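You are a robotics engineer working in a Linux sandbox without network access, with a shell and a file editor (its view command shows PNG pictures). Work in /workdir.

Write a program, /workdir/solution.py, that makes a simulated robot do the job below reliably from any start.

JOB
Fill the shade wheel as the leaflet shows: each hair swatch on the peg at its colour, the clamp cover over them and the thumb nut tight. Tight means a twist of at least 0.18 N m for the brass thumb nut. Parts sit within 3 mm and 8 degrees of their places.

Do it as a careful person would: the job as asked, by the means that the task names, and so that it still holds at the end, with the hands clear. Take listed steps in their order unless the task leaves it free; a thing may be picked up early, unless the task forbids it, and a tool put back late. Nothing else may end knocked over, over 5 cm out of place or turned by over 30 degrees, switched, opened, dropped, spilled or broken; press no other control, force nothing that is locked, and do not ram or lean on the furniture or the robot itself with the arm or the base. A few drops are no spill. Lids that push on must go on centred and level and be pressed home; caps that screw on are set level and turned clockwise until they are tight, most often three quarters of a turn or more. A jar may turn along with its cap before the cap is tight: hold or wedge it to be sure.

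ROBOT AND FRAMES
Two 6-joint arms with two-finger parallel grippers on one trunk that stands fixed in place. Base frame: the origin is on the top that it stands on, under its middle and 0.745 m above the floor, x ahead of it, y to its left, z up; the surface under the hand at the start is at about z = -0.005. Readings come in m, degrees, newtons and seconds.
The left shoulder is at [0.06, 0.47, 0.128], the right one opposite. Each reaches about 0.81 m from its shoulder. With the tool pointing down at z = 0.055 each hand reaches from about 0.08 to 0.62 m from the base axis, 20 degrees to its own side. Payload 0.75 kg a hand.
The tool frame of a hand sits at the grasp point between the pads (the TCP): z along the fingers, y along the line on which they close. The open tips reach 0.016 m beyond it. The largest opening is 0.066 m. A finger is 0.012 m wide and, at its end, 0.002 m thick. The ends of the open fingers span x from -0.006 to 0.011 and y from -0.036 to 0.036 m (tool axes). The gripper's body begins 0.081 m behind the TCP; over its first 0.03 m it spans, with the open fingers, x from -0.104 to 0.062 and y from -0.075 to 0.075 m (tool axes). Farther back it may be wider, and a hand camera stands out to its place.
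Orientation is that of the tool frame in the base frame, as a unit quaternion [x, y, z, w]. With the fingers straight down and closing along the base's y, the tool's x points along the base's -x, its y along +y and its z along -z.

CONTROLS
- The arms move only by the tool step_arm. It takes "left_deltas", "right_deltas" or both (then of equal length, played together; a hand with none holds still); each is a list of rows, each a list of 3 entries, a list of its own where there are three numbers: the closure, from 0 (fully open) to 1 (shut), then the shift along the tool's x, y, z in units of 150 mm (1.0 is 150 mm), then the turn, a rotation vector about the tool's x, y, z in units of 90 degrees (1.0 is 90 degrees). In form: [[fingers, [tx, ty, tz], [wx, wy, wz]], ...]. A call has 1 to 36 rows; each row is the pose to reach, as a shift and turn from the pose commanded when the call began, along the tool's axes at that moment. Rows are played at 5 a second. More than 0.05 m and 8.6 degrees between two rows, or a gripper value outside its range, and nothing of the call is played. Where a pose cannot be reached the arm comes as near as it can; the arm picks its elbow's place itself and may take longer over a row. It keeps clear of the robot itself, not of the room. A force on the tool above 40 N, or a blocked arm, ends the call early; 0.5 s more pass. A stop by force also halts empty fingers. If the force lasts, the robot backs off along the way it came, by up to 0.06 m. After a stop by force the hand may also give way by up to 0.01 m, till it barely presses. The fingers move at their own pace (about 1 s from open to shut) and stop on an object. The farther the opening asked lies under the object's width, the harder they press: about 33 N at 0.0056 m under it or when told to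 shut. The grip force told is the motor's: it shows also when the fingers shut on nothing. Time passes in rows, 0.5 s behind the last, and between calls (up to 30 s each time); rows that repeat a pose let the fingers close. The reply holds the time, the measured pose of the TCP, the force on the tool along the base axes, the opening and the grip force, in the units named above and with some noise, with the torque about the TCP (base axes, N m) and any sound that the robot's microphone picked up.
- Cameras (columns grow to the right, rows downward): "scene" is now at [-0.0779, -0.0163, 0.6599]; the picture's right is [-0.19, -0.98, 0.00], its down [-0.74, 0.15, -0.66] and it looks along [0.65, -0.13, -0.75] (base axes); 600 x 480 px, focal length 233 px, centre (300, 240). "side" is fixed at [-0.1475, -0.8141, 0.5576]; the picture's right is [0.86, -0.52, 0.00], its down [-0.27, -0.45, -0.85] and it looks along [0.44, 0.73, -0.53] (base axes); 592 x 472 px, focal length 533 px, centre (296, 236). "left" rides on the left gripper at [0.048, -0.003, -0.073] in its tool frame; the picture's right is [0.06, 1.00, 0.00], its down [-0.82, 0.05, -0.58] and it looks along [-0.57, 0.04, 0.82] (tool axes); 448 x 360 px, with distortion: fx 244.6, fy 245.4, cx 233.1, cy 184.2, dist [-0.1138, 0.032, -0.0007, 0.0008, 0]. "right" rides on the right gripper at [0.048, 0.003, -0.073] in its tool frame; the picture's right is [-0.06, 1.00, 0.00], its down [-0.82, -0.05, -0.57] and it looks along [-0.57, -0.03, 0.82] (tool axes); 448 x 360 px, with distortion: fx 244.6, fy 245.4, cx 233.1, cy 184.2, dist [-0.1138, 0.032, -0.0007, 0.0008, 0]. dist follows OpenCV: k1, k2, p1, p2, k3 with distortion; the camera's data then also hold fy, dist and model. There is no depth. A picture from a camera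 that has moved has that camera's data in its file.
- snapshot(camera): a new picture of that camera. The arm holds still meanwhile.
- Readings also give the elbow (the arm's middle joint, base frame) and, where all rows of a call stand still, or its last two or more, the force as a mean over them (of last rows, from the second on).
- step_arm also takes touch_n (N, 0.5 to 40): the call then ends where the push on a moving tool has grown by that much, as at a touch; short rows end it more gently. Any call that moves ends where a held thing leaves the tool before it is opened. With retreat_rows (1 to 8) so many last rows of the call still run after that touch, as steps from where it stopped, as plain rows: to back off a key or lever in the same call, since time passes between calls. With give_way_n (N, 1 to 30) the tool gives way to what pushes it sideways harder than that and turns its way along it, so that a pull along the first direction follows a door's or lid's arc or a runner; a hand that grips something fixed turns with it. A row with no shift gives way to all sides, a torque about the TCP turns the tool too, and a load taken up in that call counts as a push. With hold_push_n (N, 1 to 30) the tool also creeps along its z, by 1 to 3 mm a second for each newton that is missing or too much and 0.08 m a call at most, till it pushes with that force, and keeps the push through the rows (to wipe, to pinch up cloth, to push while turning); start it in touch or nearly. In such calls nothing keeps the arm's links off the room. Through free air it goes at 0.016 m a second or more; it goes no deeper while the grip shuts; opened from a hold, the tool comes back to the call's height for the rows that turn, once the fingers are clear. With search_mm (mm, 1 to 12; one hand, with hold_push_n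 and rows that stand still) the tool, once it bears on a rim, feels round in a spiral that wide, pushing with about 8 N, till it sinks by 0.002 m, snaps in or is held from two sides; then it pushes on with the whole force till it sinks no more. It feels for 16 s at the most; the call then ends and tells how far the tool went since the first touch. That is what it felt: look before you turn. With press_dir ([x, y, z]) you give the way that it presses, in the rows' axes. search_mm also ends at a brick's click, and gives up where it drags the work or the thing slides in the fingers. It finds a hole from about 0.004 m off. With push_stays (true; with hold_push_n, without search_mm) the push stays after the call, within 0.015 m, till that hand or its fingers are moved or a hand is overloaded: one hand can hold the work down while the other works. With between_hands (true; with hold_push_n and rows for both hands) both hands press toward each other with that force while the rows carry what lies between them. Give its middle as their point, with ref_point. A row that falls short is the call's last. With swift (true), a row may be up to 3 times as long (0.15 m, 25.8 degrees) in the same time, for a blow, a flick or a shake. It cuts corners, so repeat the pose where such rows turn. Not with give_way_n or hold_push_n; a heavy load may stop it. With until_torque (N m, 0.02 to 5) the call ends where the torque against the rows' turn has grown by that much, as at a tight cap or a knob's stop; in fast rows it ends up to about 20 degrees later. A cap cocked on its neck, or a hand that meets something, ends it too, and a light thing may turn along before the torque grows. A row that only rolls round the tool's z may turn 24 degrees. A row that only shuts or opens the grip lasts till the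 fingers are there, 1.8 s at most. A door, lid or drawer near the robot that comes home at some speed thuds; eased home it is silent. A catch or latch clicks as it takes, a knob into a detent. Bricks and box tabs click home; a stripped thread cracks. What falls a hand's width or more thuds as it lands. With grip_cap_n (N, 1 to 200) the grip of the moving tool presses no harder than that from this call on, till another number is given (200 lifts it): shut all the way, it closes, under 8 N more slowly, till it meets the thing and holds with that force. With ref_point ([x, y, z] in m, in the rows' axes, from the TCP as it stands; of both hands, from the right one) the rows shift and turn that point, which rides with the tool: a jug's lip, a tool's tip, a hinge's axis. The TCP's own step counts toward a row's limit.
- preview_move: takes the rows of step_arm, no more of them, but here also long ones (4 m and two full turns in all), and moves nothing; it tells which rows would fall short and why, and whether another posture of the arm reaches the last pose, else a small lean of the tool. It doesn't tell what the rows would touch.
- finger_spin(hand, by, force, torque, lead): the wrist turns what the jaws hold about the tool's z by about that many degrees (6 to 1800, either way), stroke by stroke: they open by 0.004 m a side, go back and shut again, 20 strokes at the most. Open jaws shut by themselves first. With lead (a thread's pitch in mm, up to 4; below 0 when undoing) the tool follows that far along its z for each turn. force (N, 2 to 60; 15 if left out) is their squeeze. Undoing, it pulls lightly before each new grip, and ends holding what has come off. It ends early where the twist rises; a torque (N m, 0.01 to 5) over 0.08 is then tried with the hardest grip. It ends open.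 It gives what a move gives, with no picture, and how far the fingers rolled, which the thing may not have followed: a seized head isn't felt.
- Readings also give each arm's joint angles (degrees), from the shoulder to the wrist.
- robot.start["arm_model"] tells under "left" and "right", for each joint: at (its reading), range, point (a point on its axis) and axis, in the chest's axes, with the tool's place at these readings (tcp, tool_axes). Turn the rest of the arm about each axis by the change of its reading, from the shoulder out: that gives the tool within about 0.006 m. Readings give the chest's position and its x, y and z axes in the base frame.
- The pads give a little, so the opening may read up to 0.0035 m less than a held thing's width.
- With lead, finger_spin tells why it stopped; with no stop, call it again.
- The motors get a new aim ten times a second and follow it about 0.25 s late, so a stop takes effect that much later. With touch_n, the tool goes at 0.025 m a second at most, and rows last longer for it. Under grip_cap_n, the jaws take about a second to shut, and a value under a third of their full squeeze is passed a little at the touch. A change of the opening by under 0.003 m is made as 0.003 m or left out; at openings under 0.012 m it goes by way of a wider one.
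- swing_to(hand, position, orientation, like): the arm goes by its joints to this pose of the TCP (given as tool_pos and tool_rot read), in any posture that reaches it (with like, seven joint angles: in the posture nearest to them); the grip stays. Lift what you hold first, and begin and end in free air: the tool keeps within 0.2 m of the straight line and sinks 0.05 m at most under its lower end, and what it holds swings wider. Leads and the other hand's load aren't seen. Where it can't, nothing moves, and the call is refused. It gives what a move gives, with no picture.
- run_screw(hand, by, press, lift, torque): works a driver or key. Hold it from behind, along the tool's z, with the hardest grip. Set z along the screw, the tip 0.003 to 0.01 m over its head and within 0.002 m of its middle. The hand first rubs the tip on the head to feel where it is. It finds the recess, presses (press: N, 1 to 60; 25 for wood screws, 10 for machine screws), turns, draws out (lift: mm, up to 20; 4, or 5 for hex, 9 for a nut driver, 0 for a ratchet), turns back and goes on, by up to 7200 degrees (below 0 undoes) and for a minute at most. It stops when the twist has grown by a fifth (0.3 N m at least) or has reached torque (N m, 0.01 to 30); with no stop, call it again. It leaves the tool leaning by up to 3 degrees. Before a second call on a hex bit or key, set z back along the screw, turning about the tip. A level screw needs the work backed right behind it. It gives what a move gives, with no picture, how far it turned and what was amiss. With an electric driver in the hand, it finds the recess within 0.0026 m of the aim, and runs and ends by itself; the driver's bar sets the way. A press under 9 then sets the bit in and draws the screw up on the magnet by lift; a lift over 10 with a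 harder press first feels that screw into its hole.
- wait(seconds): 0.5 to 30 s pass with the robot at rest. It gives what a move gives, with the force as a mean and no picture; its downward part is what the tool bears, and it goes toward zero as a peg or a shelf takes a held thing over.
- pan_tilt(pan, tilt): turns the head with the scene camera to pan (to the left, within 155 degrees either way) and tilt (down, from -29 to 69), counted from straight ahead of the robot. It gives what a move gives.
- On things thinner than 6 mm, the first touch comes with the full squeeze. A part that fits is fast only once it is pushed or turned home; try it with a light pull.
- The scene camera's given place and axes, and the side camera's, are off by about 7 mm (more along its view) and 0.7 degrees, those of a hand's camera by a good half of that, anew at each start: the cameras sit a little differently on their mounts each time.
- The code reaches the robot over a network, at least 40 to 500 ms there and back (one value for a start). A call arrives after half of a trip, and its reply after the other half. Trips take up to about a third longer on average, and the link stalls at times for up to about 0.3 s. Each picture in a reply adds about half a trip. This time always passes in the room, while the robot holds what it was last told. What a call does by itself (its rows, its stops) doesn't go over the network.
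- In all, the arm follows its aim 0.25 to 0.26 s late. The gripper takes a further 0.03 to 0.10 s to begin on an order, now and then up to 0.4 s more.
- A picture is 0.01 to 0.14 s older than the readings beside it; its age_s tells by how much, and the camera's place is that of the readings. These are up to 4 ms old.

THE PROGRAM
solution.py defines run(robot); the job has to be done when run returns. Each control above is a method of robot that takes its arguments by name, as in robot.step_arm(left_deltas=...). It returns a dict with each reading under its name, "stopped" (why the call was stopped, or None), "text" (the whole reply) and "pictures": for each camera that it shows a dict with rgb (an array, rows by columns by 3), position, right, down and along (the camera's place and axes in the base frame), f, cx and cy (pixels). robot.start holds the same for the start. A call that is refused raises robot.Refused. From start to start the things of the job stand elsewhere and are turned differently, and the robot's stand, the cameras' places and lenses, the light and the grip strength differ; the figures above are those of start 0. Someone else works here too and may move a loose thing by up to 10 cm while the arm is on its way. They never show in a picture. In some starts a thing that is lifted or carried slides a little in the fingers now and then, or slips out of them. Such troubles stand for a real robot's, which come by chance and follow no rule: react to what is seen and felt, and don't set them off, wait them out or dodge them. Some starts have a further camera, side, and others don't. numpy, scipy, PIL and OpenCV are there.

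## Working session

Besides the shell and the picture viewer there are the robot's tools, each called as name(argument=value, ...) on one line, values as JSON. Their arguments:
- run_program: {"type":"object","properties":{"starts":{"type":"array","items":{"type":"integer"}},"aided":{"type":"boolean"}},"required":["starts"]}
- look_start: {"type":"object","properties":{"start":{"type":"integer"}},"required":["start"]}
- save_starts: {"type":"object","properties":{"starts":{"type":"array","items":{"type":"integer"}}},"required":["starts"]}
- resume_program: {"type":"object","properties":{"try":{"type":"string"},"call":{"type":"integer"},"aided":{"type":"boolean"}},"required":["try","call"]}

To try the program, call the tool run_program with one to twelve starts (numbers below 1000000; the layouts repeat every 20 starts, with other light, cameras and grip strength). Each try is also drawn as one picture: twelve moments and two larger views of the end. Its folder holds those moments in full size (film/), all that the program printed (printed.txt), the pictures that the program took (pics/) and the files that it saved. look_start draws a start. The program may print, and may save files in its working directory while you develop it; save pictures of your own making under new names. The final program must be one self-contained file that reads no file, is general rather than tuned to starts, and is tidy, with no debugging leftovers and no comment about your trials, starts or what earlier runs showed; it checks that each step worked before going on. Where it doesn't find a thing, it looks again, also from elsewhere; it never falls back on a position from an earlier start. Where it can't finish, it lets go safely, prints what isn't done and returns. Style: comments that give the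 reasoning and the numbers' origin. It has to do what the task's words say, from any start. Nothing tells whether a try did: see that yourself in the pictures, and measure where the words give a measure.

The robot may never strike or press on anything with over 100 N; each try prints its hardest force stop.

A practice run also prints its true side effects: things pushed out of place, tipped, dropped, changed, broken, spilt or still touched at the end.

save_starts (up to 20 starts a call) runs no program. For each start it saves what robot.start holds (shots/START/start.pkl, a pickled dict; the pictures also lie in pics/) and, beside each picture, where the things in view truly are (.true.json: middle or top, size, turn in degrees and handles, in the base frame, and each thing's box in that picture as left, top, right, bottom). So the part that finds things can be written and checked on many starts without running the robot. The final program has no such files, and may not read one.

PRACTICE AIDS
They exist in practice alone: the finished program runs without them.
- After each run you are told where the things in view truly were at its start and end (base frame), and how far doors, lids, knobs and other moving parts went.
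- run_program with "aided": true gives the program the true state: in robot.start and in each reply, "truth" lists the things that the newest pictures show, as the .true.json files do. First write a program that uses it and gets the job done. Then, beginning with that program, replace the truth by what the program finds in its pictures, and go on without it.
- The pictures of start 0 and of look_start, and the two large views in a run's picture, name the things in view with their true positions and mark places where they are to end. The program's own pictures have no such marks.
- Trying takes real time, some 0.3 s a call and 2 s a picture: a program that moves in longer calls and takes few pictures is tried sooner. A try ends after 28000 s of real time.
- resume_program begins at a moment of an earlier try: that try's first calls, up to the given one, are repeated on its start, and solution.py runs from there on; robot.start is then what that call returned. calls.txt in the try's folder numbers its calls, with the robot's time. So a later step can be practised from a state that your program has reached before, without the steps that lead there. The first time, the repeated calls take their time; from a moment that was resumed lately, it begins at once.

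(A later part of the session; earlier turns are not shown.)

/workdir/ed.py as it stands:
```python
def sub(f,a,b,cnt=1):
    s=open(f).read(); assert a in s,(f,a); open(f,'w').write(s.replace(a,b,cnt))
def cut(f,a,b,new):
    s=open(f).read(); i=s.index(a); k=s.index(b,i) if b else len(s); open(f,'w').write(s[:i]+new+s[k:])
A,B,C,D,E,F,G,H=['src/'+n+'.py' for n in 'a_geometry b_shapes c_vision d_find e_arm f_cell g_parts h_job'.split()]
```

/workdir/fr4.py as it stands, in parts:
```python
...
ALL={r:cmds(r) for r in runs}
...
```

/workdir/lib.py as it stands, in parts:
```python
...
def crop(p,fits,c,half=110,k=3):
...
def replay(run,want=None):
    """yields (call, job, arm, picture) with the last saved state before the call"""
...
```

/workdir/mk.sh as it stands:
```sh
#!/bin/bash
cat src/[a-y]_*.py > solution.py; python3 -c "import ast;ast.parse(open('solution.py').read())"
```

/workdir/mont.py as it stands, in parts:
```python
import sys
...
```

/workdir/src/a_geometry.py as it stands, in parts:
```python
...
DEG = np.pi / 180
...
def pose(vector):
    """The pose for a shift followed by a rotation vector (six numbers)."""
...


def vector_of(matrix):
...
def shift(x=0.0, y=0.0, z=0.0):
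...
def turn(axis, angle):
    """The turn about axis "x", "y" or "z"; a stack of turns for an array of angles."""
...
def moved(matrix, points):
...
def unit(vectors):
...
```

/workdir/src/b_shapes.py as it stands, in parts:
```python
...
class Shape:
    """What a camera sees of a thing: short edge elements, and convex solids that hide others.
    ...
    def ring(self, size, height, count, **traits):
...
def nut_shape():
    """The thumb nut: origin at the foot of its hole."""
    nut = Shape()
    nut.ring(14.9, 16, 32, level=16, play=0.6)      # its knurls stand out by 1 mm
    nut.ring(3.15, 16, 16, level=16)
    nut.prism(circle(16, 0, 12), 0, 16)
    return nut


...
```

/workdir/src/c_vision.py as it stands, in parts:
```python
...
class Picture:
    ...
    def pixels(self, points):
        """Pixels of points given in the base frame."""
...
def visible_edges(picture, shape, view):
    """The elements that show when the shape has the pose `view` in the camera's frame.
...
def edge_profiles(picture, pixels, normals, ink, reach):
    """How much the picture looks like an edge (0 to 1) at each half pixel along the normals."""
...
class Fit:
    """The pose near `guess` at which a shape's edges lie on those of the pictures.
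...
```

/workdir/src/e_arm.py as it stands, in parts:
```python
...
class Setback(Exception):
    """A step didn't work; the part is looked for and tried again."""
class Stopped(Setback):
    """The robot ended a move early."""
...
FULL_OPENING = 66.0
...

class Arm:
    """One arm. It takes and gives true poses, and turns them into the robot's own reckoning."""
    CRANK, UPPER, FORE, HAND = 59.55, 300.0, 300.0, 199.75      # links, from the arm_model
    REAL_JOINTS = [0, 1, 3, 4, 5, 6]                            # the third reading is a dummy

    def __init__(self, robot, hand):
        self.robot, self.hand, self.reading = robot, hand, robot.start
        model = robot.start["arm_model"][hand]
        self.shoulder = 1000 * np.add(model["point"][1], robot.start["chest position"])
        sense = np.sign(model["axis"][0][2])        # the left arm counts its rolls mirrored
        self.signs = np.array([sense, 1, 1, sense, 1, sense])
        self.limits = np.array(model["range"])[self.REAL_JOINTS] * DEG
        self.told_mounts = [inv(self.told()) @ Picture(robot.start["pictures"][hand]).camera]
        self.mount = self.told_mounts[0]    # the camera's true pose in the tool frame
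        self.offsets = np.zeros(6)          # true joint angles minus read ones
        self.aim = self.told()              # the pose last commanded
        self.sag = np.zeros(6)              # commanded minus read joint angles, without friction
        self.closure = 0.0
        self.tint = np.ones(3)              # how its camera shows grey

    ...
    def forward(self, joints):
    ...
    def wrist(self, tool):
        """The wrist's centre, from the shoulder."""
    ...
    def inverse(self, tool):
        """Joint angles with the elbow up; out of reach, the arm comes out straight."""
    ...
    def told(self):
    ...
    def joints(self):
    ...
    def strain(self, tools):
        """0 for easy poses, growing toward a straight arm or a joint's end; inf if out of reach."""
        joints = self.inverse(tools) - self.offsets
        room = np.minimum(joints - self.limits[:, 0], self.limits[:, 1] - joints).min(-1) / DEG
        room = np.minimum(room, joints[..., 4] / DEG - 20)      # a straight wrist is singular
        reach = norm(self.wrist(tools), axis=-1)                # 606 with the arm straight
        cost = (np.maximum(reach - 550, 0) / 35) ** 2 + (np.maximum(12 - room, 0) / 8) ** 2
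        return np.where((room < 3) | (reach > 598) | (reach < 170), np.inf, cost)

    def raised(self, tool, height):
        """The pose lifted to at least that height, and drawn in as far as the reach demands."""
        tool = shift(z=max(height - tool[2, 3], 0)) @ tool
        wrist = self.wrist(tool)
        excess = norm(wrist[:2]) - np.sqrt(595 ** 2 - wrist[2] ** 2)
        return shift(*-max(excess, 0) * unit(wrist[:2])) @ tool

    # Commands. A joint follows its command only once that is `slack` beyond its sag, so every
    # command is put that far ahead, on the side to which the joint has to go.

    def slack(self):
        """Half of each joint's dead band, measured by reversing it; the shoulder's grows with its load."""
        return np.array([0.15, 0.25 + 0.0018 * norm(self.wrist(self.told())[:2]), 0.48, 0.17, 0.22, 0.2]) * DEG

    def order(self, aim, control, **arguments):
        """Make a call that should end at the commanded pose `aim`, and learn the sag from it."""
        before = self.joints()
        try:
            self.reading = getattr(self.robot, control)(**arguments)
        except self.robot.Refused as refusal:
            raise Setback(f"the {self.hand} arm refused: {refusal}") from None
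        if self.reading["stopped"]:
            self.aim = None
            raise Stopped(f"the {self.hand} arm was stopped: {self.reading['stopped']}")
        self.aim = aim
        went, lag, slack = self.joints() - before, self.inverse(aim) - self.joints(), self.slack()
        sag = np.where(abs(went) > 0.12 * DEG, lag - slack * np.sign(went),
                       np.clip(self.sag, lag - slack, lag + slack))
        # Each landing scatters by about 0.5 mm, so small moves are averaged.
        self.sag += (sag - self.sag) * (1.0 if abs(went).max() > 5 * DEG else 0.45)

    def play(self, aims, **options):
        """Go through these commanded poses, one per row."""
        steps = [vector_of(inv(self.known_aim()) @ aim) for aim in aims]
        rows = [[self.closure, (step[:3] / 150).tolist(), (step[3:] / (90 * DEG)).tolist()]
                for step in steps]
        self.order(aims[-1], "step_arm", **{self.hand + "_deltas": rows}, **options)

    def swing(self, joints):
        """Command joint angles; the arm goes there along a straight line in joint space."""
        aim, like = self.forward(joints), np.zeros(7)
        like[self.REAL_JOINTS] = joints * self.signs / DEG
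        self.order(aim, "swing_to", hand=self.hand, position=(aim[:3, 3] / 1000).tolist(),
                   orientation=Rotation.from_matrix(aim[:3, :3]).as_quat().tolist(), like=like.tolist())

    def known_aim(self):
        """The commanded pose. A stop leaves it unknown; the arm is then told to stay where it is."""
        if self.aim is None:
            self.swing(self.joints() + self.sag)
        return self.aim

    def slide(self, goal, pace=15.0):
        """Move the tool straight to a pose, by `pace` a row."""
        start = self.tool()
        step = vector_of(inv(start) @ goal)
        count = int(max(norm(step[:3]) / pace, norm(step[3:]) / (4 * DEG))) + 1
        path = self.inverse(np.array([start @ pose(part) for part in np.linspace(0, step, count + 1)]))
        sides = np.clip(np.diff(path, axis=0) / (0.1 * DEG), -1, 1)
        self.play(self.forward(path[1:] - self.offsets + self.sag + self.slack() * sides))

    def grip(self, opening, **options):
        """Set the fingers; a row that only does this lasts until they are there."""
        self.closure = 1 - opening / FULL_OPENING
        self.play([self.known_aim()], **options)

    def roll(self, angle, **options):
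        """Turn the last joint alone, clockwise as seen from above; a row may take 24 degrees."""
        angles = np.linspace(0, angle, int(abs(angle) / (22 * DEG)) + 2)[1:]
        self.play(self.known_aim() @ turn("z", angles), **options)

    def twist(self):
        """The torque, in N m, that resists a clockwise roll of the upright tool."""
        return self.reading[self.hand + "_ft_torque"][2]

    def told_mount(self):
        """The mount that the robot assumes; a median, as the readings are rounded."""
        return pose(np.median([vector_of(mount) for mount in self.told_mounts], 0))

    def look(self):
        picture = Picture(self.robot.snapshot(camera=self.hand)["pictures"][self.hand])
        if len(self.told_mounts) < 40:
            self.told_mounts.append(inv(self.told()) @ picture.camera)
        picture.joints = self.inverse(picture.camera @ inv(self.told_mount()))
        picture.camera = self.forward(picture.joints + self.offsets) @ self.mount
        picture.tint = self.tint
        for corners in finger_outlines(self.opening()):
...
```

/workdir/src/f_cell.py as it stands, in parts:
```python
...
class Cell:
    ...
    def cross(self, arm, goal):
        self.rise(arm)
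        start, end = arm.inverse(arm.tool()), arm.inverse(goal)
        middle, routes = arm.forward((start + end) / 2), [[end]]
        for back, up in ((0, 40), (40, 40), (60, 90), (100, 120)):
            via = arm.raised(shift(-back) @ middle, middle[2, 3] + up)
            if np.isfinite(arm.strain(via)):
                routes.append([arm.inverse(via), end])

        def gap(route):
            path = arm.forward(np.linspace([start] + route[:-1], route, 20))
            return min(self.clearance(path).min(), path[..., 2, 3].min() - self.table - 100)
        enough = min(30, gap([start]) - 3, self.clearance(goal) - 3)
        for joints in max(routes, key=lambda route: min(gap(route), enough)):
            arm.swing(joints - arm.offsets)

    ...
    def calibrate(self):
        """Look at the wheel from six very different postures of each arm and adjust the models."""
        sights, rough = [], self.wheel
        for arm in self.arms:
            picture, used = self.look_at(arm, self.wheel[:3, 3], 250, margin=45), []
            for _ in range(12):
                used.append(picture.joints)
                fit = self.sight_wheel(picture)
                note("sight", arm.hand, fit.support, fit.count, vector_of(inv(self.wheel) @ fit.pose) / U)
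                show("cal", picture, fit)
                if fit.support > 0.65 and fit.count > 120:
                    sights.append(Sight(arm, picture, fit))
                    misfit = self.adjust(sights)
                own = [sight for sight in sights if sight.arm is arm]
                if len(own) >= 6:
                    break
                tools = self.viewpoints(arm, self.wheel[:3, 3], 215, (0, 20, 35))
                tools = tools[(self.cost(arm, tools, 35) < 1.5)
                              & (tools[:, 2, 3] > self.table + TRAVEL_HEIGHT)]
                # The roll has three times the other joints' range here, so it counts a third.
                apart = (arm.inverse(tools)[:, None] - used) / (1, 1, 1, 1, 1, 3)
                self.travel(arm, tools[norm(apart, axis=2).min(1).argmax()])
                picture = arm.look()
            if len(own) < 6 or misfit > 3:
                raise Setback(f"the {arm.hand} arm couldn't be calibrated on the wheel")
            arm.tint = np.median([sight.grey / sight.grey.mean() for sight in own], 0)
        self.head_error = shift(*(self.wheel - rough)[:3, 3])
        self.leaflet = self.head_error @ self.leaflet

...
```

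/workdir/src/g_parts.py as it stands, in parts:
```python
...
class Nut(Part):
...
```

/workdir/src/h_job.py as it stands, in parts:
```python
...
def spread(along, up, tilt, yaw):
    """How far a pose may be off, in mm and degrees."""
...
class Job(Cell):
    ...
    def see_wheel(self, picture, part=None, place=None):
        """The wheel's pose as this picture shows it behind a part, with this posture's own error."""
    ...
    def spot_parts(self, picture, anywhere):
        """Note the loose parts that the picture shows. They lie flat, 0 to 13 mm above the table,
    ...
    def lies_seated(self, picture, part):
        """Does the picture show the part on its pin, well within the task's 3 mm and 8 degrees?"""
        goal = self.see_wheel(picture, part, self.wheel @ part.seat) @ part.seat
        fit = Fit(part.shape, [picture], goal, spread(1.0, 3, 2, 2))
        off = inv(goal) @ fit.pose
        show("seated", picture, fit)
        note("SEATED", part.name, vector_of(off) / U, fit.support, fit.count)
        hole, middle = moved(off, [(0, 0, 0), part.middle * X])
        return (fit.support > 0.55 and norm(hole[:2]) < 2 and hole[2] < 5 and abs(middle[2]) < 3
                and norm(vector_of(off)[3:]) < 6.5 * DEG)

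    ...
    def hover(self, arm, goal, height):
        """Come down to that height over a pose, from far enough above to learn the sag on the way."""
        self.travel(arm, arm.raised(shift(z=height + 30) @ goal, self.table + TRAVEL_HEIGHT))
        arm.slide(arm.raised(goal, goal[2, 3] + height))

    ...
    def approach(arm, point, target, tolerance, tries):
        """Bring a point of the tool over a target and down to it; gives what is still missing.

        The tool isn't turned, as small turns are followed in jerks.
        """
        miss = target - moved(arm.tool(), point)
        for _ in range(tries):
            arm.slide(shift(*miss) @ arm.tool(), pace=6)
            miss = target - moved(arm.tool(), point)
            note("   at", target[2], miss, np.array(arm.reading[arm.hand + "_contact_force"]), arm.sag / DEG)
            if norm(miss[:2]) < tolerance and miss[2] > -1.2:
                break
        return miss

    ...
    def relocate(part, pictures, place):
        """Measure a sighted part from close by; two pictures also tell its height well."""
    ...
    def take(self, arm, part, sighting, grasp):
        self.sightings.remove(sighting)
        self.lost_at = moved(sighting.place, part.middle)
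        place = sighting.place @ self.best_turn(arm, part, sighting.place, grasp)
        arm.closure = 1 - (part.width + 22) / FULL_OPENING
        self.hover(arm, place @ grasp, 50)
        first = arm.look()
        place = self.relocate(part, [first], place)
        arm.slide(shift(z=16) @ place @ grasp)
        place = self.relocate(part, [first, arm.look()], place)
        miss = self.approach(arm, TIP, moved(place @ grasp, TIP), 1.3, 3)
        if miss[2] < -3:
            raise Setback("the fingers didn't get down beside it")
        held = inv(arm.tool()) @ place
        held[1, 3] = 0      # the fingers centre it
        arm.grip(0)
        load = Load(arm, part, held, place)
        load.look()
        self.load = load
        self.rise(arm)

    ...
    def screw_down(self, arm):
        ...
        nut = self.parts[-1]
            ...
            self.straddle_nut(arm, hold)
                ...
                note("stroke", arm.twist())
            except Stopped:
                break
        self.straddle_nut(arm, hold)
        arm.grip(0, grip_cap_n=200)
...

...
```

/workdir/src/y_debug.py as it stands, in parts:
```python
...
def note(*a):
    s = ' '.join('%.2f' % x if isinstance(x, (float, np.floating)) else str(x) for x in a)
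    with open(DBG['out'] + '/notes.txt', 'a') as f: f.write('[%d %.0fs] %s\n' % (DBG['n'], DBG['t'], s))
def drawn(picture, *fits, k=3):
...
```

View /tmp/lag.png

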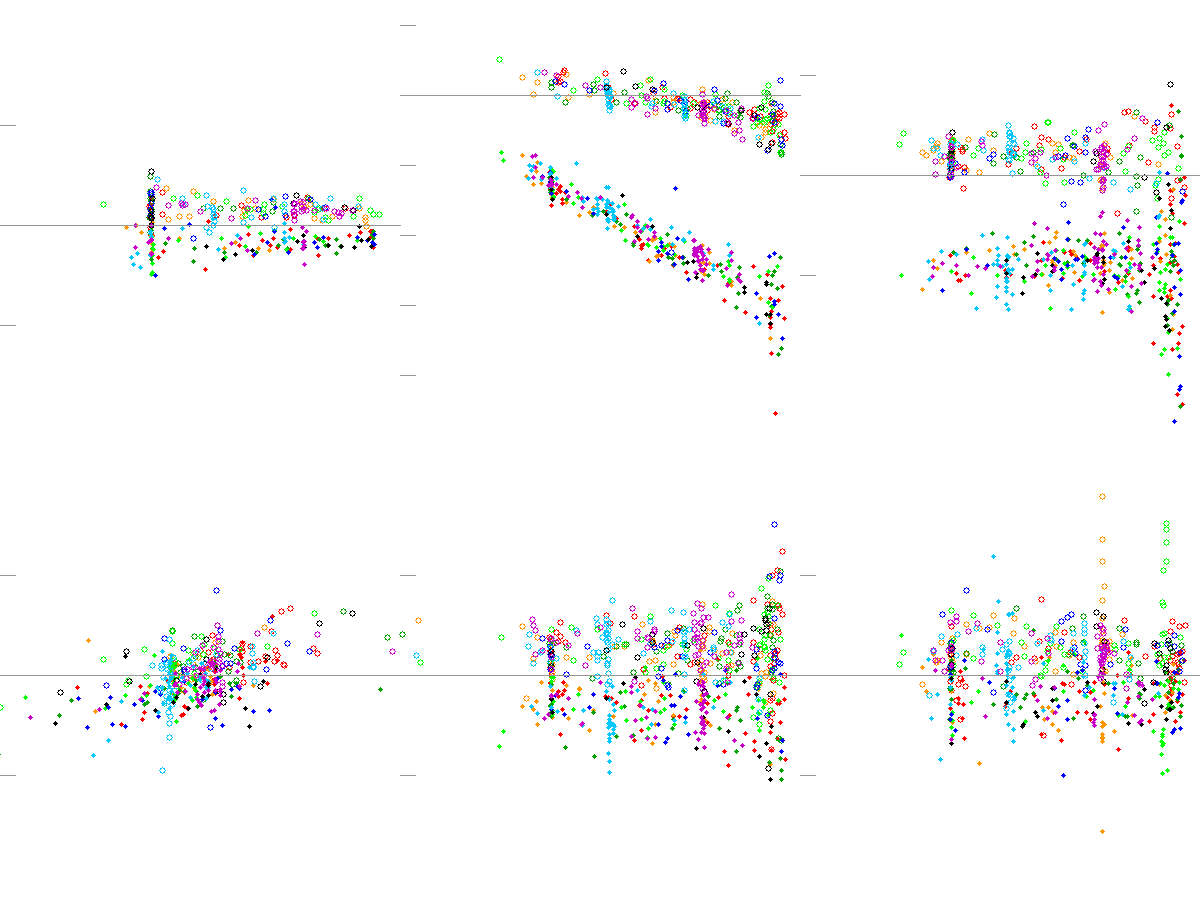

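```bash
cd /workdir && cat > fr5.py <<'EOF'
from fr4 import *
D=[dict(d,run=r) for r in runs for d in ALL[r] if not d['stop'] and d['p'][2]>68 and not(abs(d['open']-31)<1.2 and d['p'][2]<100) and norm(d['c'][-1]-d['c0'])>1e-6]
a=D[0]['a'];N=24
def path(d):
    c=np.vstack([d['c0'],d['c']]);return np.array([np.interp(np.linspace(0,len(c)-1,N),np.arange(len(c)),c[:,k]) for k in range(6)]).T
C=np.array([path(d) for d in D]);Q0=np.array([d['q0'] for d in D]);Q=np.array([d['q'] for d in D]);TQ=a.forward(Q)
def band(p,q):
    T=a.forward(q);rh=norm(a.wrist(T)[...,:2],axis=-1)/500
    R=(turn('z',-q[...,0])@T);lean,side=R[...,0,2],R[...,1,2];o=np.ones_like(rh)
    cx,cy=R[...,0,0],R[...,1,0]
    sag=np.stack([0*o,p[0]+p[1]*rh+p[2]*lean+p[17]*np.sin(q[...,1]),p[3]+p[4]*lean+p[18]*np.sin(q[...,1]+q[...,2]),p[5]*side+p[15]*cy,p[6]*lean+p[16]*cx,0*o],-1)
    slack=np.stack([p[7]*o,p[8]+p[9]*abs(sag[...,1]),p[10]+p[14]*abs(sag[...,2]),p[11]*o,p[12]*o,p[13]*o],-1)
    return sag*DEG,slack*DEG
def res(p,m=slice(None),k=(1,1)):
    sag,sl=band(p,C[m]);sag=sag*k[0];sl=sl*k[1];q=Q0[m].copy()
    for i in range(N): q=np.clip(q,C[m][:,i]-sag[:,i]-sl[:,i],C[m][:,i]-sag[:,i]+sl[:,i])
    T=a.forward(q);dp=(T-TQ[m])[:,:3,3];dp=np.einsum('nji,nj->ni',turn('z',q[:,0])[:,:3,:3],dp)
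    return np.c_[dp,Rotation.from_matrix(T[:,:3,:3]@TQ[m][:,:3,:3].transpose(0,2,1)).as_rotvec()/DEG]
W=np.array([2,2,2,4,4,4]);p0=np.array([0,-1.4,0,-.35,0,.5,.5,.16,.25,.7,.5,.15,.22,.15,0,0,0,0,0.])
for free in (range(19),range(15),range(14),[0,1,3,7,8,9,10,11,12,13]):
    free=list(free)
    def full(x):
        p=np.zeros(19);p[free]=x;return p
    s=least_squares(lambda x:(res(full(x))*W).ravel(),p0[free],loss='soft_l1',f_scale=2);p=full(s.x);e=res(p)
    print(np.array2string(p,precision=3),'\n  rms',e.std(0),'max',abs(e).max(0),len(e))
    if len(free)==15: P15=p
for r in runs:
    for h in('left','right'):
        m=np.array([d['run']==r and d['h']==h for d in D]);s=least_squares(lambda k:(res(P15,m,k)*W).ravel(),[1,1.],loss='soft_l1');print(r,h,s.x,res(P15,m).mean(0)[:3],res(P15,m,s.x).std(0)[:3])
EOF
python3 fr5.py
```

```text
[ 0.431 -1.975 -0.178 -0.156 -0.082  0.484 -0.199  0.153  0.412  0.546  0.606  0.121  0.229  0.203 -0.336 -0.001  0.014  0.150 -0.219] 
  rms [0.57 0.52 1.31 0.20 0.16 0.18] max [ 2.53  2.14 15.28  1.59  0.83  0.77] 802
[ 0.280 -1.751 -0.177 -0.368 -0.043  0.479 -0.201  0.153  0.441  0.528  0.663  0.121  0.225  0.203 -0.488  0.000  0.000  0.000  0.000] 
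  rms [0.56 0.52 1.32 0.20 0.16 0.18] max [ 2.49  2.14 15.15  1.60  0.83  0.77] 802
[ 0.281 -1.752 -0.169 -0.367 -0.055  0.479 -0.191  0.153  0.443  0.525  0.482  0.121  0.225  0.203  0.000  0.000  0.000  0.000  0.000] 
  rms [0.56 0.52 1.32 0.20 0.16 0.18] max [ 2.49  2.14 15.16  1.61  0.83  0.77] 802
[ 0.254 -1.745  0.000 -0.386  0.000  0.000  0.000  0.152  0.440  0.532  0.487  0.144  0.232  0.207  0.000  0.000  0.000  0.000  0.000] 
  rms [0.58 0.55 1.37 0.21 0.17 0.18] max [ 2.49  2.21 15.05  1.71  0.93  0.77] 802
runs/018_start22 left [1.01 1.06] [-0.05 -0.15  0.24] [0.51 0.52 2.17]
runs/018_start22 right [1.01 1.03] [-0.09  0.07  0.04] [0.53 0.36 0.66]
runs/018_start21 left [1.00 0.99] [ 0.06 -0.05 -0.03] [0.56 0.53 0.59]
runs/018_start21 right [1.00 0.97] [0.07 0.11 0.06] [0.65 0.50 1.19]
runs/014_start0 left [1.01 1.03] [0.17 0.08 0.30] [0.59 0.65 2.09]
runs/014_start0 right [0.99 0.97] [ 0.01 -0.06 -0.17] [0.58 0.62 0.73]
runs/014_start3 left [1.01 1.02] [ 0.10 -0.19  0.06] [0.56 0.58 0.58]
runs/014_start3 right [1.00 0.95] [-0.07  0.01 -0.11] [0.49 0.37 0.45]
```

```bash
cd /workdir && cat >> fr5.py <<'EOF'
e=res(P15)
for i in np.argsort(-norm(e[:,:3],axis=1))[:14]:
    d=D[i];print(d['run'][5:],d['i'],d['n'][:5],len(d['c']),round(d['r']),'cmd elbow',d['c'][:,2].min()/DEG//1,round(norm(d['a'].wrist(d['a'].forward(d['c'])),axis=1).max()),e[i,:3],d['f'],(d['q']-d['q0'])[1:3]/DEG)
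r=np.array([d['r'] for d in D])
for lo,hi in((0,450),(450,530),(530,570),(570,585),(585,610)): m=(r>lo)&(r<=hi);print(lo,m.sum(),e[m].std(0),np.median(abs(e[m]),0)[:3]*1.48)
EOF
python3 fr5.py | tail -19
```

```text
018_start22 348 step_ 5 595 cmd elbow 31.0 596 [-0.62 -0.46 15.15] [  4.10 -11.80  -4.80] [-4.58  0.45]
014_start0 95 swing 1 440 cmd elbow 98.0 440 [ 0.72  2.07 13.34] [  4.10 -13.00  -3.40] [1.43 6.74]
018_start22 243 step_ 3 591 cmd elbow 35.0 593 [ 0.61 -0.26  9.53] [-8.10 23.10 -6.90] [ 0.23 -7.62]
018_start22 316 step_ 2 594 cmd elbow 32.0 596 [ 0.88 -0.30  8.76] [-6.30 17.90 -7.90] [ 0.11 -2.92]
018_start21 432 step_ 4 575 cmd elbow 45.0 578 [0.85 0.18 6.95] [-11.70 -19.30  -7.60] [ 0.26 -7.54]
018_start22 170 step_ 3 582 cmd elbow 41.0 585 [ 0.40 -0.55  6.63] [-6.20 11.30 -8.20] [-0.13 -6.13]
018_start22 245 step_ 2 595 cmd elbow 31.0 597 [ 0.40 -0.18  6.50] [-5.50 16.60 -6.90] [ 0.17 -3.76]
014_start0 94 swing 1 463 cmd elbow 90.0 466 [-0.53  1.72 -6.18] [-2.90  3.50 -5.70] [-2.04 -1.95]
018_start22 189 step_ 1 593 cmd elbow 35.0 592 [-1.23 -0.22 -5.97] [ 2.20 -5.10 -2.60] [0.01 0.13]
014_start0 317 step_ 1 589 cmd elbow 38.0 589 [1.46 0.81 5.66] [ 0.20 -2.10 -7.70] [-1.06  0.78]
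018_start21 149 step_ 3 592 cmd elbow 35.0 593 [0.39 0.19 5.62] [-14.80 -24.90  -6.60] [ 0.76 -8.44]
018_start22 149 step_ 2 572 cmd elbow 46.0 577 [ 0.99 -0.42  4.86] [ 13.40 -21.50   2.90] [-0.34  6.57]
018_start21 493 step_ 4 583 cmd elbow 41.0 585 [0.47 0.75 4.69] [-14.20 -24.30  -7.90] [ 0.22 -8.15]
018_start22 345 swing 1 595 cmd elbow 32.0 595 [-0.16  0.12 -4.23] [ 1.40 -6.70 -0.80] [-0.12  0.20]
0 359 [0.53 0.55 0.94 0.18 0.15 0.17] [0.53 0.52 0.65]
450 195 [0.57 0.46 0.80 0.19 0.17 0.18] [0.57 0.40 0.67]
530 102 [0.58 0.47 0.85 0.17 0.15 0.20] [0.58 0.46 0.72]
570 44 [0.49 0.52 2.09 0.24 0.14 0.17] [0.59 0.32 1.11]
585 102 [0.64 0.55 2.54 0.28 0.14 0.16] [0.58 0.59 0.93]
```

```bash
cd /workdir && cat > e2.py <<'EOF'
from ed import *
cut(E,'    # Commands. A joint','    def told_mount(self','''    # Commands.

    def command(self, joints, sides=0.0):
        """The pose to command for these joint readings (also stacked).

        A joint hangs below its command, and friction holds it until the command is ahead by a dead
        band. `sides` is the way each joint has to go, from -1 to 1; 0 leaves it at rest.
        """
        tool = self.forward(joints)
        lever = norm(self.wrist(tool)[..., :2], axis=-1, keepdims=True)
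        lean = (turn("z", -joints[..., 0]) @ tool)[..., :2, 2]
        loads = np.concatenate([np.ones_like(lever), lever, lean], -1)
        return self.forward(joints + loads @ self.SAG + loads[..., :2] @ self.DEAD_BAND * sides)

    def order(self, aim, control, **arguments):
        """Make a call that should end at the commanded pose `aim`."""
        try:
            self.reading = getattr(self.robot, control)(**arguments)
        except self.robot.Refused as refusal:
            raise Setback(f"the {self.hand} arm refused: {refusal}") from None
        self.aim = aim
        if self.reading["stopped"]:
            self.aim = None
            raise Stopped(self.reading["stopped"])

    def play(self, aims, **options):
        """Go through these commanded poses, one per row."""
        if self.aim is None:    # rows count from the commanded pose, which a stop leaves unknown
            self.swing(self.joints() + self.offsets)
        steps = [vector_of(inv(self.aim) @ aim) for aim in aims]
        rows = [[self.closure, (step[:3] / 150).tolist(), (step[3:] / (90 * DEG)).tolist()]
                for step in steps]
        self.order(aims[-1], "step_arm", **{self.hand + "_deltas": rows}, **options)

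    @despite_friction
    def swing(self, joints):
        """Go to these true joint angles, along a straight line in joint space."""
        aim, like = self.command(joints - self.offsets), np.zeros(7)
        like[self.REAL_JOINTS] = (joints - self.offsets) * self.signs / DEG
        self.order(aim, "swing_to", hand=self.hand, position=(aim[:3, 3] / 1000).tolist(),
                   orientation=Rotation.from_matrix(aim[:3, :3]).as_quat().tolist(), like=like.tolist())

    @despite_friction
    def slide(self, goal, pace=15.0):
        """Move the tool straight to a pose, by `pace` a row."""
        start = self.tool()
        step = vector_of(inv(start) @ goal)
        count = int(max(norm(step[:3]) / pace, norm(step[3:]) / (4 * DEG))) + 1
        path = self.inverse(np.array([start @ pose(part) for part in np.linspace(0, step, count + 1)]))
        sides = np.clip(np.diff(path, axis=0) / (0.08 * DEG), -1, 1)
        self.play(self.command(path[1:] - self.offsets, sides))

    @despite_friction
    def grip(self, opening, **options):
        """Let the joints rest, then set the fingers; a row that only does this waits for them."""
        self.play([self.command(self.joints())])
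        self.closure = 1 - opening / FULL_OPENING
        self.play([self.aim], **options)

    def roll(self, angle, **options):
        """Turn the last joint alone, clockwise as seen from above; a row may take 24 degrees."""
        angles = np.linspace(0, angle, int(abs(angle) / (22 * DEG)) + 2)[1:]
        self.play(self.aim @ turn("z", angles), **options)

    def twist(self):
        """The torque, in N m, that resists a clockwise roll of the upright tool."""
        return self.reading[self.hand + "_ft_torque"][2]

    # Its camera.

''')
sub(E,"        self.sag = np.zeros(6)              # commanded minus read joint angles, without friction\n","")
sub(E,"# the third reading is a dummy\n","""# the third reading is a dummy
    # Commanded minus read angle of each joint, identified from moves in free air. The rows: a fixed
    # part, per mm of the wrist's lever, and per sine of the hand's lean outward and sideways.
    SAG = DEG * np.array([(0, 0.28, -0.37, 0, 0, 0), (0, -0.0035, 0, 0, 0, 0),
                          (0, -0.17, -0.05, 0, -0.19, 0), (0, 0, 0, 0.48, 0, 0)])
    DEAD_BAND = DEG * np.array([(0.15, 0.3, 0.48, 0.12, 0.22, 0.2), (0, 0.00184, 0, 0, 0, 0)])
""")
sub(E,"class Arm:\n",'''def despite_friction(move):
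    """Take a move up again after a stop by force with the arm almost straight: friction alone
    then reads as nearly the 40 N that stop it."""
    def repeated(arm, *arguments, **options):
        for _ in range(2):
            try:
                return move(arm, *arguments, **options)
            except Stopped as stop:
                note("STOP", stop, norm(arm.wrist(arm.told())))
                if "force" not in str(stop) or norm(arm.wrist(arm.told())) < 555:
                    raise
        return move(arm, *arguments, **options)
    return repeated


class Arm:
''')
sub(E,"(np.maximum(reach - 550, 0) / 35) ** 2","(np.maximum(reach - 520, 0) / 32) ** 2")
sub(F,"arm.swing(joints - arm.offsets)","arm.swing(joints)")
sub(F,"tools, 35) < 1.5)","tools, 35) < 3.5)")
sub(H,", arm.sag / DEG)",", norm(arm.wrist(arm.told())))")
sub(H,"from far enough above to learn the sag on the way","the last 30 mm or more in a straight line")
sub(H,"""            except Stopped:
                break
""","""            except Stopped as stop:
                if "torque" in str(stop):
                    break
""")
EOF
python3 e2.py; cat > nutv.py <<'EOF'
from lib import *
ims=[]
for run,calls in(('runs/018_start21',(384,397,399,403,415,418)),):
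    for i,j,a,p in replay(run,calls):
        print(i,j.table)
        g=shift(384,-309 if i>390 else -240,j.table+6)
        if i in(403,418): g=a.tool()@inv(Nut.grasps[0])
        f=Fit(Nut.shape,[p],g,spread(3,1,.3,1));print(vector_of(f.pose)/U,f.support)
        ims.append(crop(p,[f],p.pixels(moved(f.pose,Nut.middle)),half=60,k=3))
cv2.imwrite('/tmp/a.png',np.vstack([np.hstack(ims[:3]),np.hstack(ims[3:])])[...,::-1])
EOF
python3 nutv.py
```

```text
384 -3.765725791010688
[ 384.96 -235.64    1.93    0.00    0.05    0.00] 0.8541666666666666
397 -3.765725791010688
[ 384.99 -308.71    2.88    0.00   -0.02    0.00] 0.8333333333333334
399 -3.765725791010688
[ 385.55 -308.93    1.99   -0.01   -0.01    0.00] 0.9166666666666666
403 -3.765725791010688
[ 384.26 -307.63    4.71    0.43   -0.04    0.43] 0.9473684210526315
415 -3.765725791010688
[ 385.23 -309.45    1.99   -0.02   -0.01   -0.00] 0.8958333333333334
418 -3.765725791010688
[ 382.99 -308.63    5.84    0.23    0.15   -0.12] 0.7368421052631579
```

View /tmp/a.png

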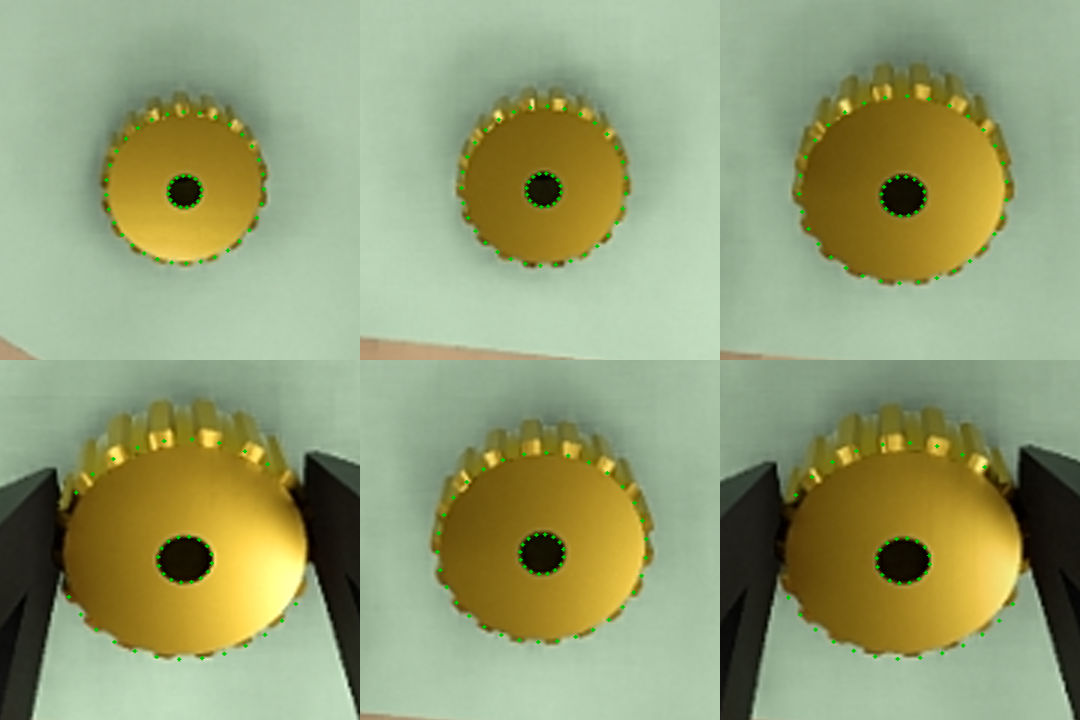

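```bash
cd /workdir && cat > nutv.py <<'EOF'
from lib import *
import re
hole=Shape();hole.ring(3.15,16,16,level=16)
S=[]
for run in('runs/018_start21','runs/018_start22'):
    N=open(run+'/notes.txt').read()
    c=[int(x) for x in re.findall(r'\[(\d+) \d+s\] SEATED thumb',N)]
    tw=int(re.findall(r'\[(\d+) \d+s\] twists',N)[0])
    w=[int(x) for x in re.findall(r'\[(\d+) \d+s\] wheel',N)]
    first=min(x for x in w if x>c[0]);last=max(x for x in w if x<tw)
    Zs={c[0]:30,first:30,last:24,c[1]:24}
    for i,j,a,p in replay(run,Zs):
        W=j.see_wheel(p,j.parts[-1],j.wheel@shift(z=Zs[i]));g=W@shift(z=Zs[i])
        f=Fit(hole,[p],g,spread(1,.01,.01,.01));S.append((p,f.pose));print(i,vector_of(inv(g)@f.pose)[:3],norm(p.camera[:3,3]-g[:3,3]).round(),end=' ')
        o=[]
        for r in np.arange(13.6,16.5,.3):
            s=Shape();s.ring(r,16,120,level=16);px,n,sl,ink,_=visible_edges(p,s,inv(p.camera)@f.pose);o.append((edge_profiles(p,px,n,ink,1)[:,2]**3).mean())
        print(np.array(o))
for r in (14.4,14.6,14.9,15.2):
  for play in(.15,.6):
    s=Shape();s.ring(r,16,40,level=16,play=play);s.ring(3.15,16,16,level=16)
    F=[[Fit(s,[p],shift(*d*unit(p.camera[:3,3]-g[:3,3]))@g,spread(3,6,.3,1)) for p,g in S] for d in(-4,4)]
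    print(r,play,*[np.array([f.pose[2,3]-g[2,3] for f,(p,g) in zip(ff,S)]).round(1).tolist() for ff in F],round(np.mean([f.support for f in F[0]]),2))
EOF
python3 nutv.py
```

```text
433 [ 0.01 -0.42  0.00] 134.0 [0.07 0.20 0.42 0.59 0.54 0.40 0.32 0.31 0.36 0.34]
436 [ 0.02 -0.05  0.00] 139.0 [0.08 0.20 0.39 0.53 0.50 0.42 0.36 0.35 0.36 0.33]
482 [0.03 0.03 0.00] 104.0 [0.04 0.13 0.35 0.54 0.47 0.33 0.26 0.29 0.30 0.27]
494 [-0.15 -0.07  0.00] 136.0 [0.08 0.22 0.45 0.61 0.57 0.44 0.35 0.33 0.34 0.33]
514 [ 0.26 -0.23 -0.00] 146.0 [0.08 0.16 0.27 0.34 0.36 0.41 0.47 0.50 0.52 0.47]
517 [ 0.15 -0.12 -0.00] 150.0 [0.12 0.21 0.33 0.41 0.44 0.47 0.49 0.50 0.49 0.42]
566 [ 0.13 -0.09  0.00] 106.0 [0.09 0.22 0.41 0.48 0.34 0.22 0.20 0.30 0.39 0.40]
574 [ 0.05 -0.28 -0.00] 144.0 [0.09 0.20 0.34 0.47 0.52 0.54 0.52 0.50 0.47 0.39]
14.4 0.15 [6.0, 1.3, 0.8, 1.4, 9.7, 8.9, 0.2, 6.6] [6.2, 1.5, 0.9, 1.5, 10.2, 9.1, 6.5, 6.9] 0.73
14.4 0.6 [1.3, 1.6, 1.4, 1.6, 8.7, 5.5, 0.4, 2.8] [1.6, 2.0, 1.6, 1.9, 9.3, 7.1, 6.1, 5.0] 0.87
14.6 0.15 [4.6, -0.1, -0.2, 0.0, 8.5, 7.1, -0.7, 5.1] [4.7, 0.8, -0.1, 0.1, 8.9, 7.3, 6.2, 5.4] 0.72
14.6 0.6 [0.1, 0.4, 0.4, 0.3, 7.3, 3.4, -0.4, 1.5] [0.5, 0.8, 0.8, 0.8, 8.0, 5.2, 5.2, 3.0] 0.88
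14.9 0.15 [2.5, -1.8, -1.7, -1.9, 6.8, 4.9, -2.0, 2.8] [2.6, -1.8, 3.4, -1.8, 7.3, 5.0, 4.9, 3.2] 0.72
14.9 0.6 [-1.6, -1.4, -1.1, -1.3, 5.2, 0.3, -1.6, -0.2] [-1.1, -0.7, 2.6, -1.0, 5.5, 2.3, 3.9, 0.7] 0.88
15.2 0.15 [0.4, -3.9, -3.2, -3.9, 5.1, 2.5, 3.5, 0.7] [0.5, -3.4, 1.9, -3.8, 5.3, 2.9, 3.6, 1.0] 0.68
15.2 0.6 [-3.5, -2.9, -2.7, -3.4, 2.7, -1.0, 2.3, -1.7] [-2.4, -2.4, 2.9, -3.0, 3.6, 0.4, 3.1, -0.7] 0.86
```

```bash
cd /workdir && cat > e3.py <<'EOF'
from ed import *
sub(B,"    nut.ring(14.9, 16, 32, level=16, play=0.6)      # its knurls stand out by 1 mm","    nut.ring(14.7, 16, 24, level=16, play=5)    # knurled: good for finding it, not for measuring")
sub(H,"""        first = arm.look()
        place = self.relocate(part, [first], place)
""","""        pictures = [arm.look()]
        if isinstance(part, Nut):   # only its hole is sharp, so its height is triangulated
            aside = -np.copysign(80 * DEG, arm.joints()[5])
            arm.roll(aside)
            pictures.append(arm.look())
            arm.roll(-aside)
        place = self.relocate(part, pictures, place)
""")
sub(H,"[first, arm.look()]","pictures + [arm.look()]")
sub(H,"""        held = inv(arm.tool()) @ place
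        held[1, 3] = 0      # the fingers centre it
        arm.grip(0)
""","""        arm.grip(0)
        held = inv(arm.tool()) @ place
        held[1, 3] = 0      # the fingers centre it
""")
sub(H,"spread(1.0, 3, 2, 2)","spread(0.5, 3, 2, 2)")
EOF
python3 e3.py; ./mk.sh; cat > nutv.py <<'EOF'
from lib import *
for run,calls in(('runs/018_start21',(384,394,397,399,403,410,415,418)),):
    for i,j,a,p in replay(run,calls):
        g=shift(384,-309 if i>390 else -240,j.table+6)
        if i in(403,418): g=a.tool()@inv(Nut.grasps[0])
        f=Fit(Nut.shape,[p],g,spread(3,6,.3,1));print(i,vector_of(f.pose)/U,f.support)
        if i in(394,410): j.sightings=[];j.spot_parts(p,True);print([s.place[:3,3] for s in j.sightings])
for i,j,a,p in replay('runs/018_start22',(514,517,566,574)):
    for z in(24,30):
        j.parts[-1].seat=shift(z=z);print(i,z,j.lies_seated(p,j.parts[-1]),open('/tmp/notes.txt').read().split('\n')[-2])
EOF
python3 nutv.py
```

```text
384 [ 384.26 -236.18    4.28   -0.01    0.00   -0.00] 0.8
394 [ 385.16 -310.27    0.22    0.01    0.00    0.00] 0.975
[array([ 385.16, -309.92,    1.58])]
397 [ 383.80 -308.70    6.05   -0.00   -0.00    0.00] 0.925
399 [ 383.63 -308.79    5.55   -0.00   -0.01   -0.00] 0.9
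403 [ 383.81 -307.64    5.46    0.42   -0.06    0.43] 0.8484848484848485
410 [ 384.52 -309.94   -2.09    0.00    0.00   -0.00] 1.0
[array([ 384.51, -309.94,    0.78])]
415 [ 383.20 -309.29    5.80   -0.00   -0.01   -0.00] 0.875
418 [ 383.19 -308.65    5.57    0.20    0.11   -0.12] 0.8484848484848485
514 24 False [488 0s] SEATED thumb nut [ 0.16 -0.28  5.00  1.40  0.81  0.00] 0.85 34
514 30 True [488 0s] SEATED thumb nut [ 0.11 -0.07 -0.20  0.85  0.65 -0.00] 0.78 31
517 24 False [514 0s] SEATED thumb nut [ 0.15  0.26  4.37 -0.95  0.72 -0.00] 0.78 31
517 30 True [514 0s] SEATED thumb nut [ 0.09  0.06 -0.74 -0.42  0.56  0.00] 0.78 31
566 24 True [514 0s] SEATED thumb nut [ 0.07 -0.10  0.29  0.68  0.00  0.00] 0.85 34
566 30 False [514 0s] SEATED thumb nut [ 0.03 -0.24 -5.39  0.94 -0.09 -0.00] 0.88 35
574 24 True [514 0s] SEATED thumb nut [ 0.06 -0.01 -0.58  0.06  0.38  0.00] 0.82 33
574 30 False [514 0s] SEATED thumb nut [-0.03 -0.21 -5.79  0.55  0.15 -0.00] 0.85 34
```

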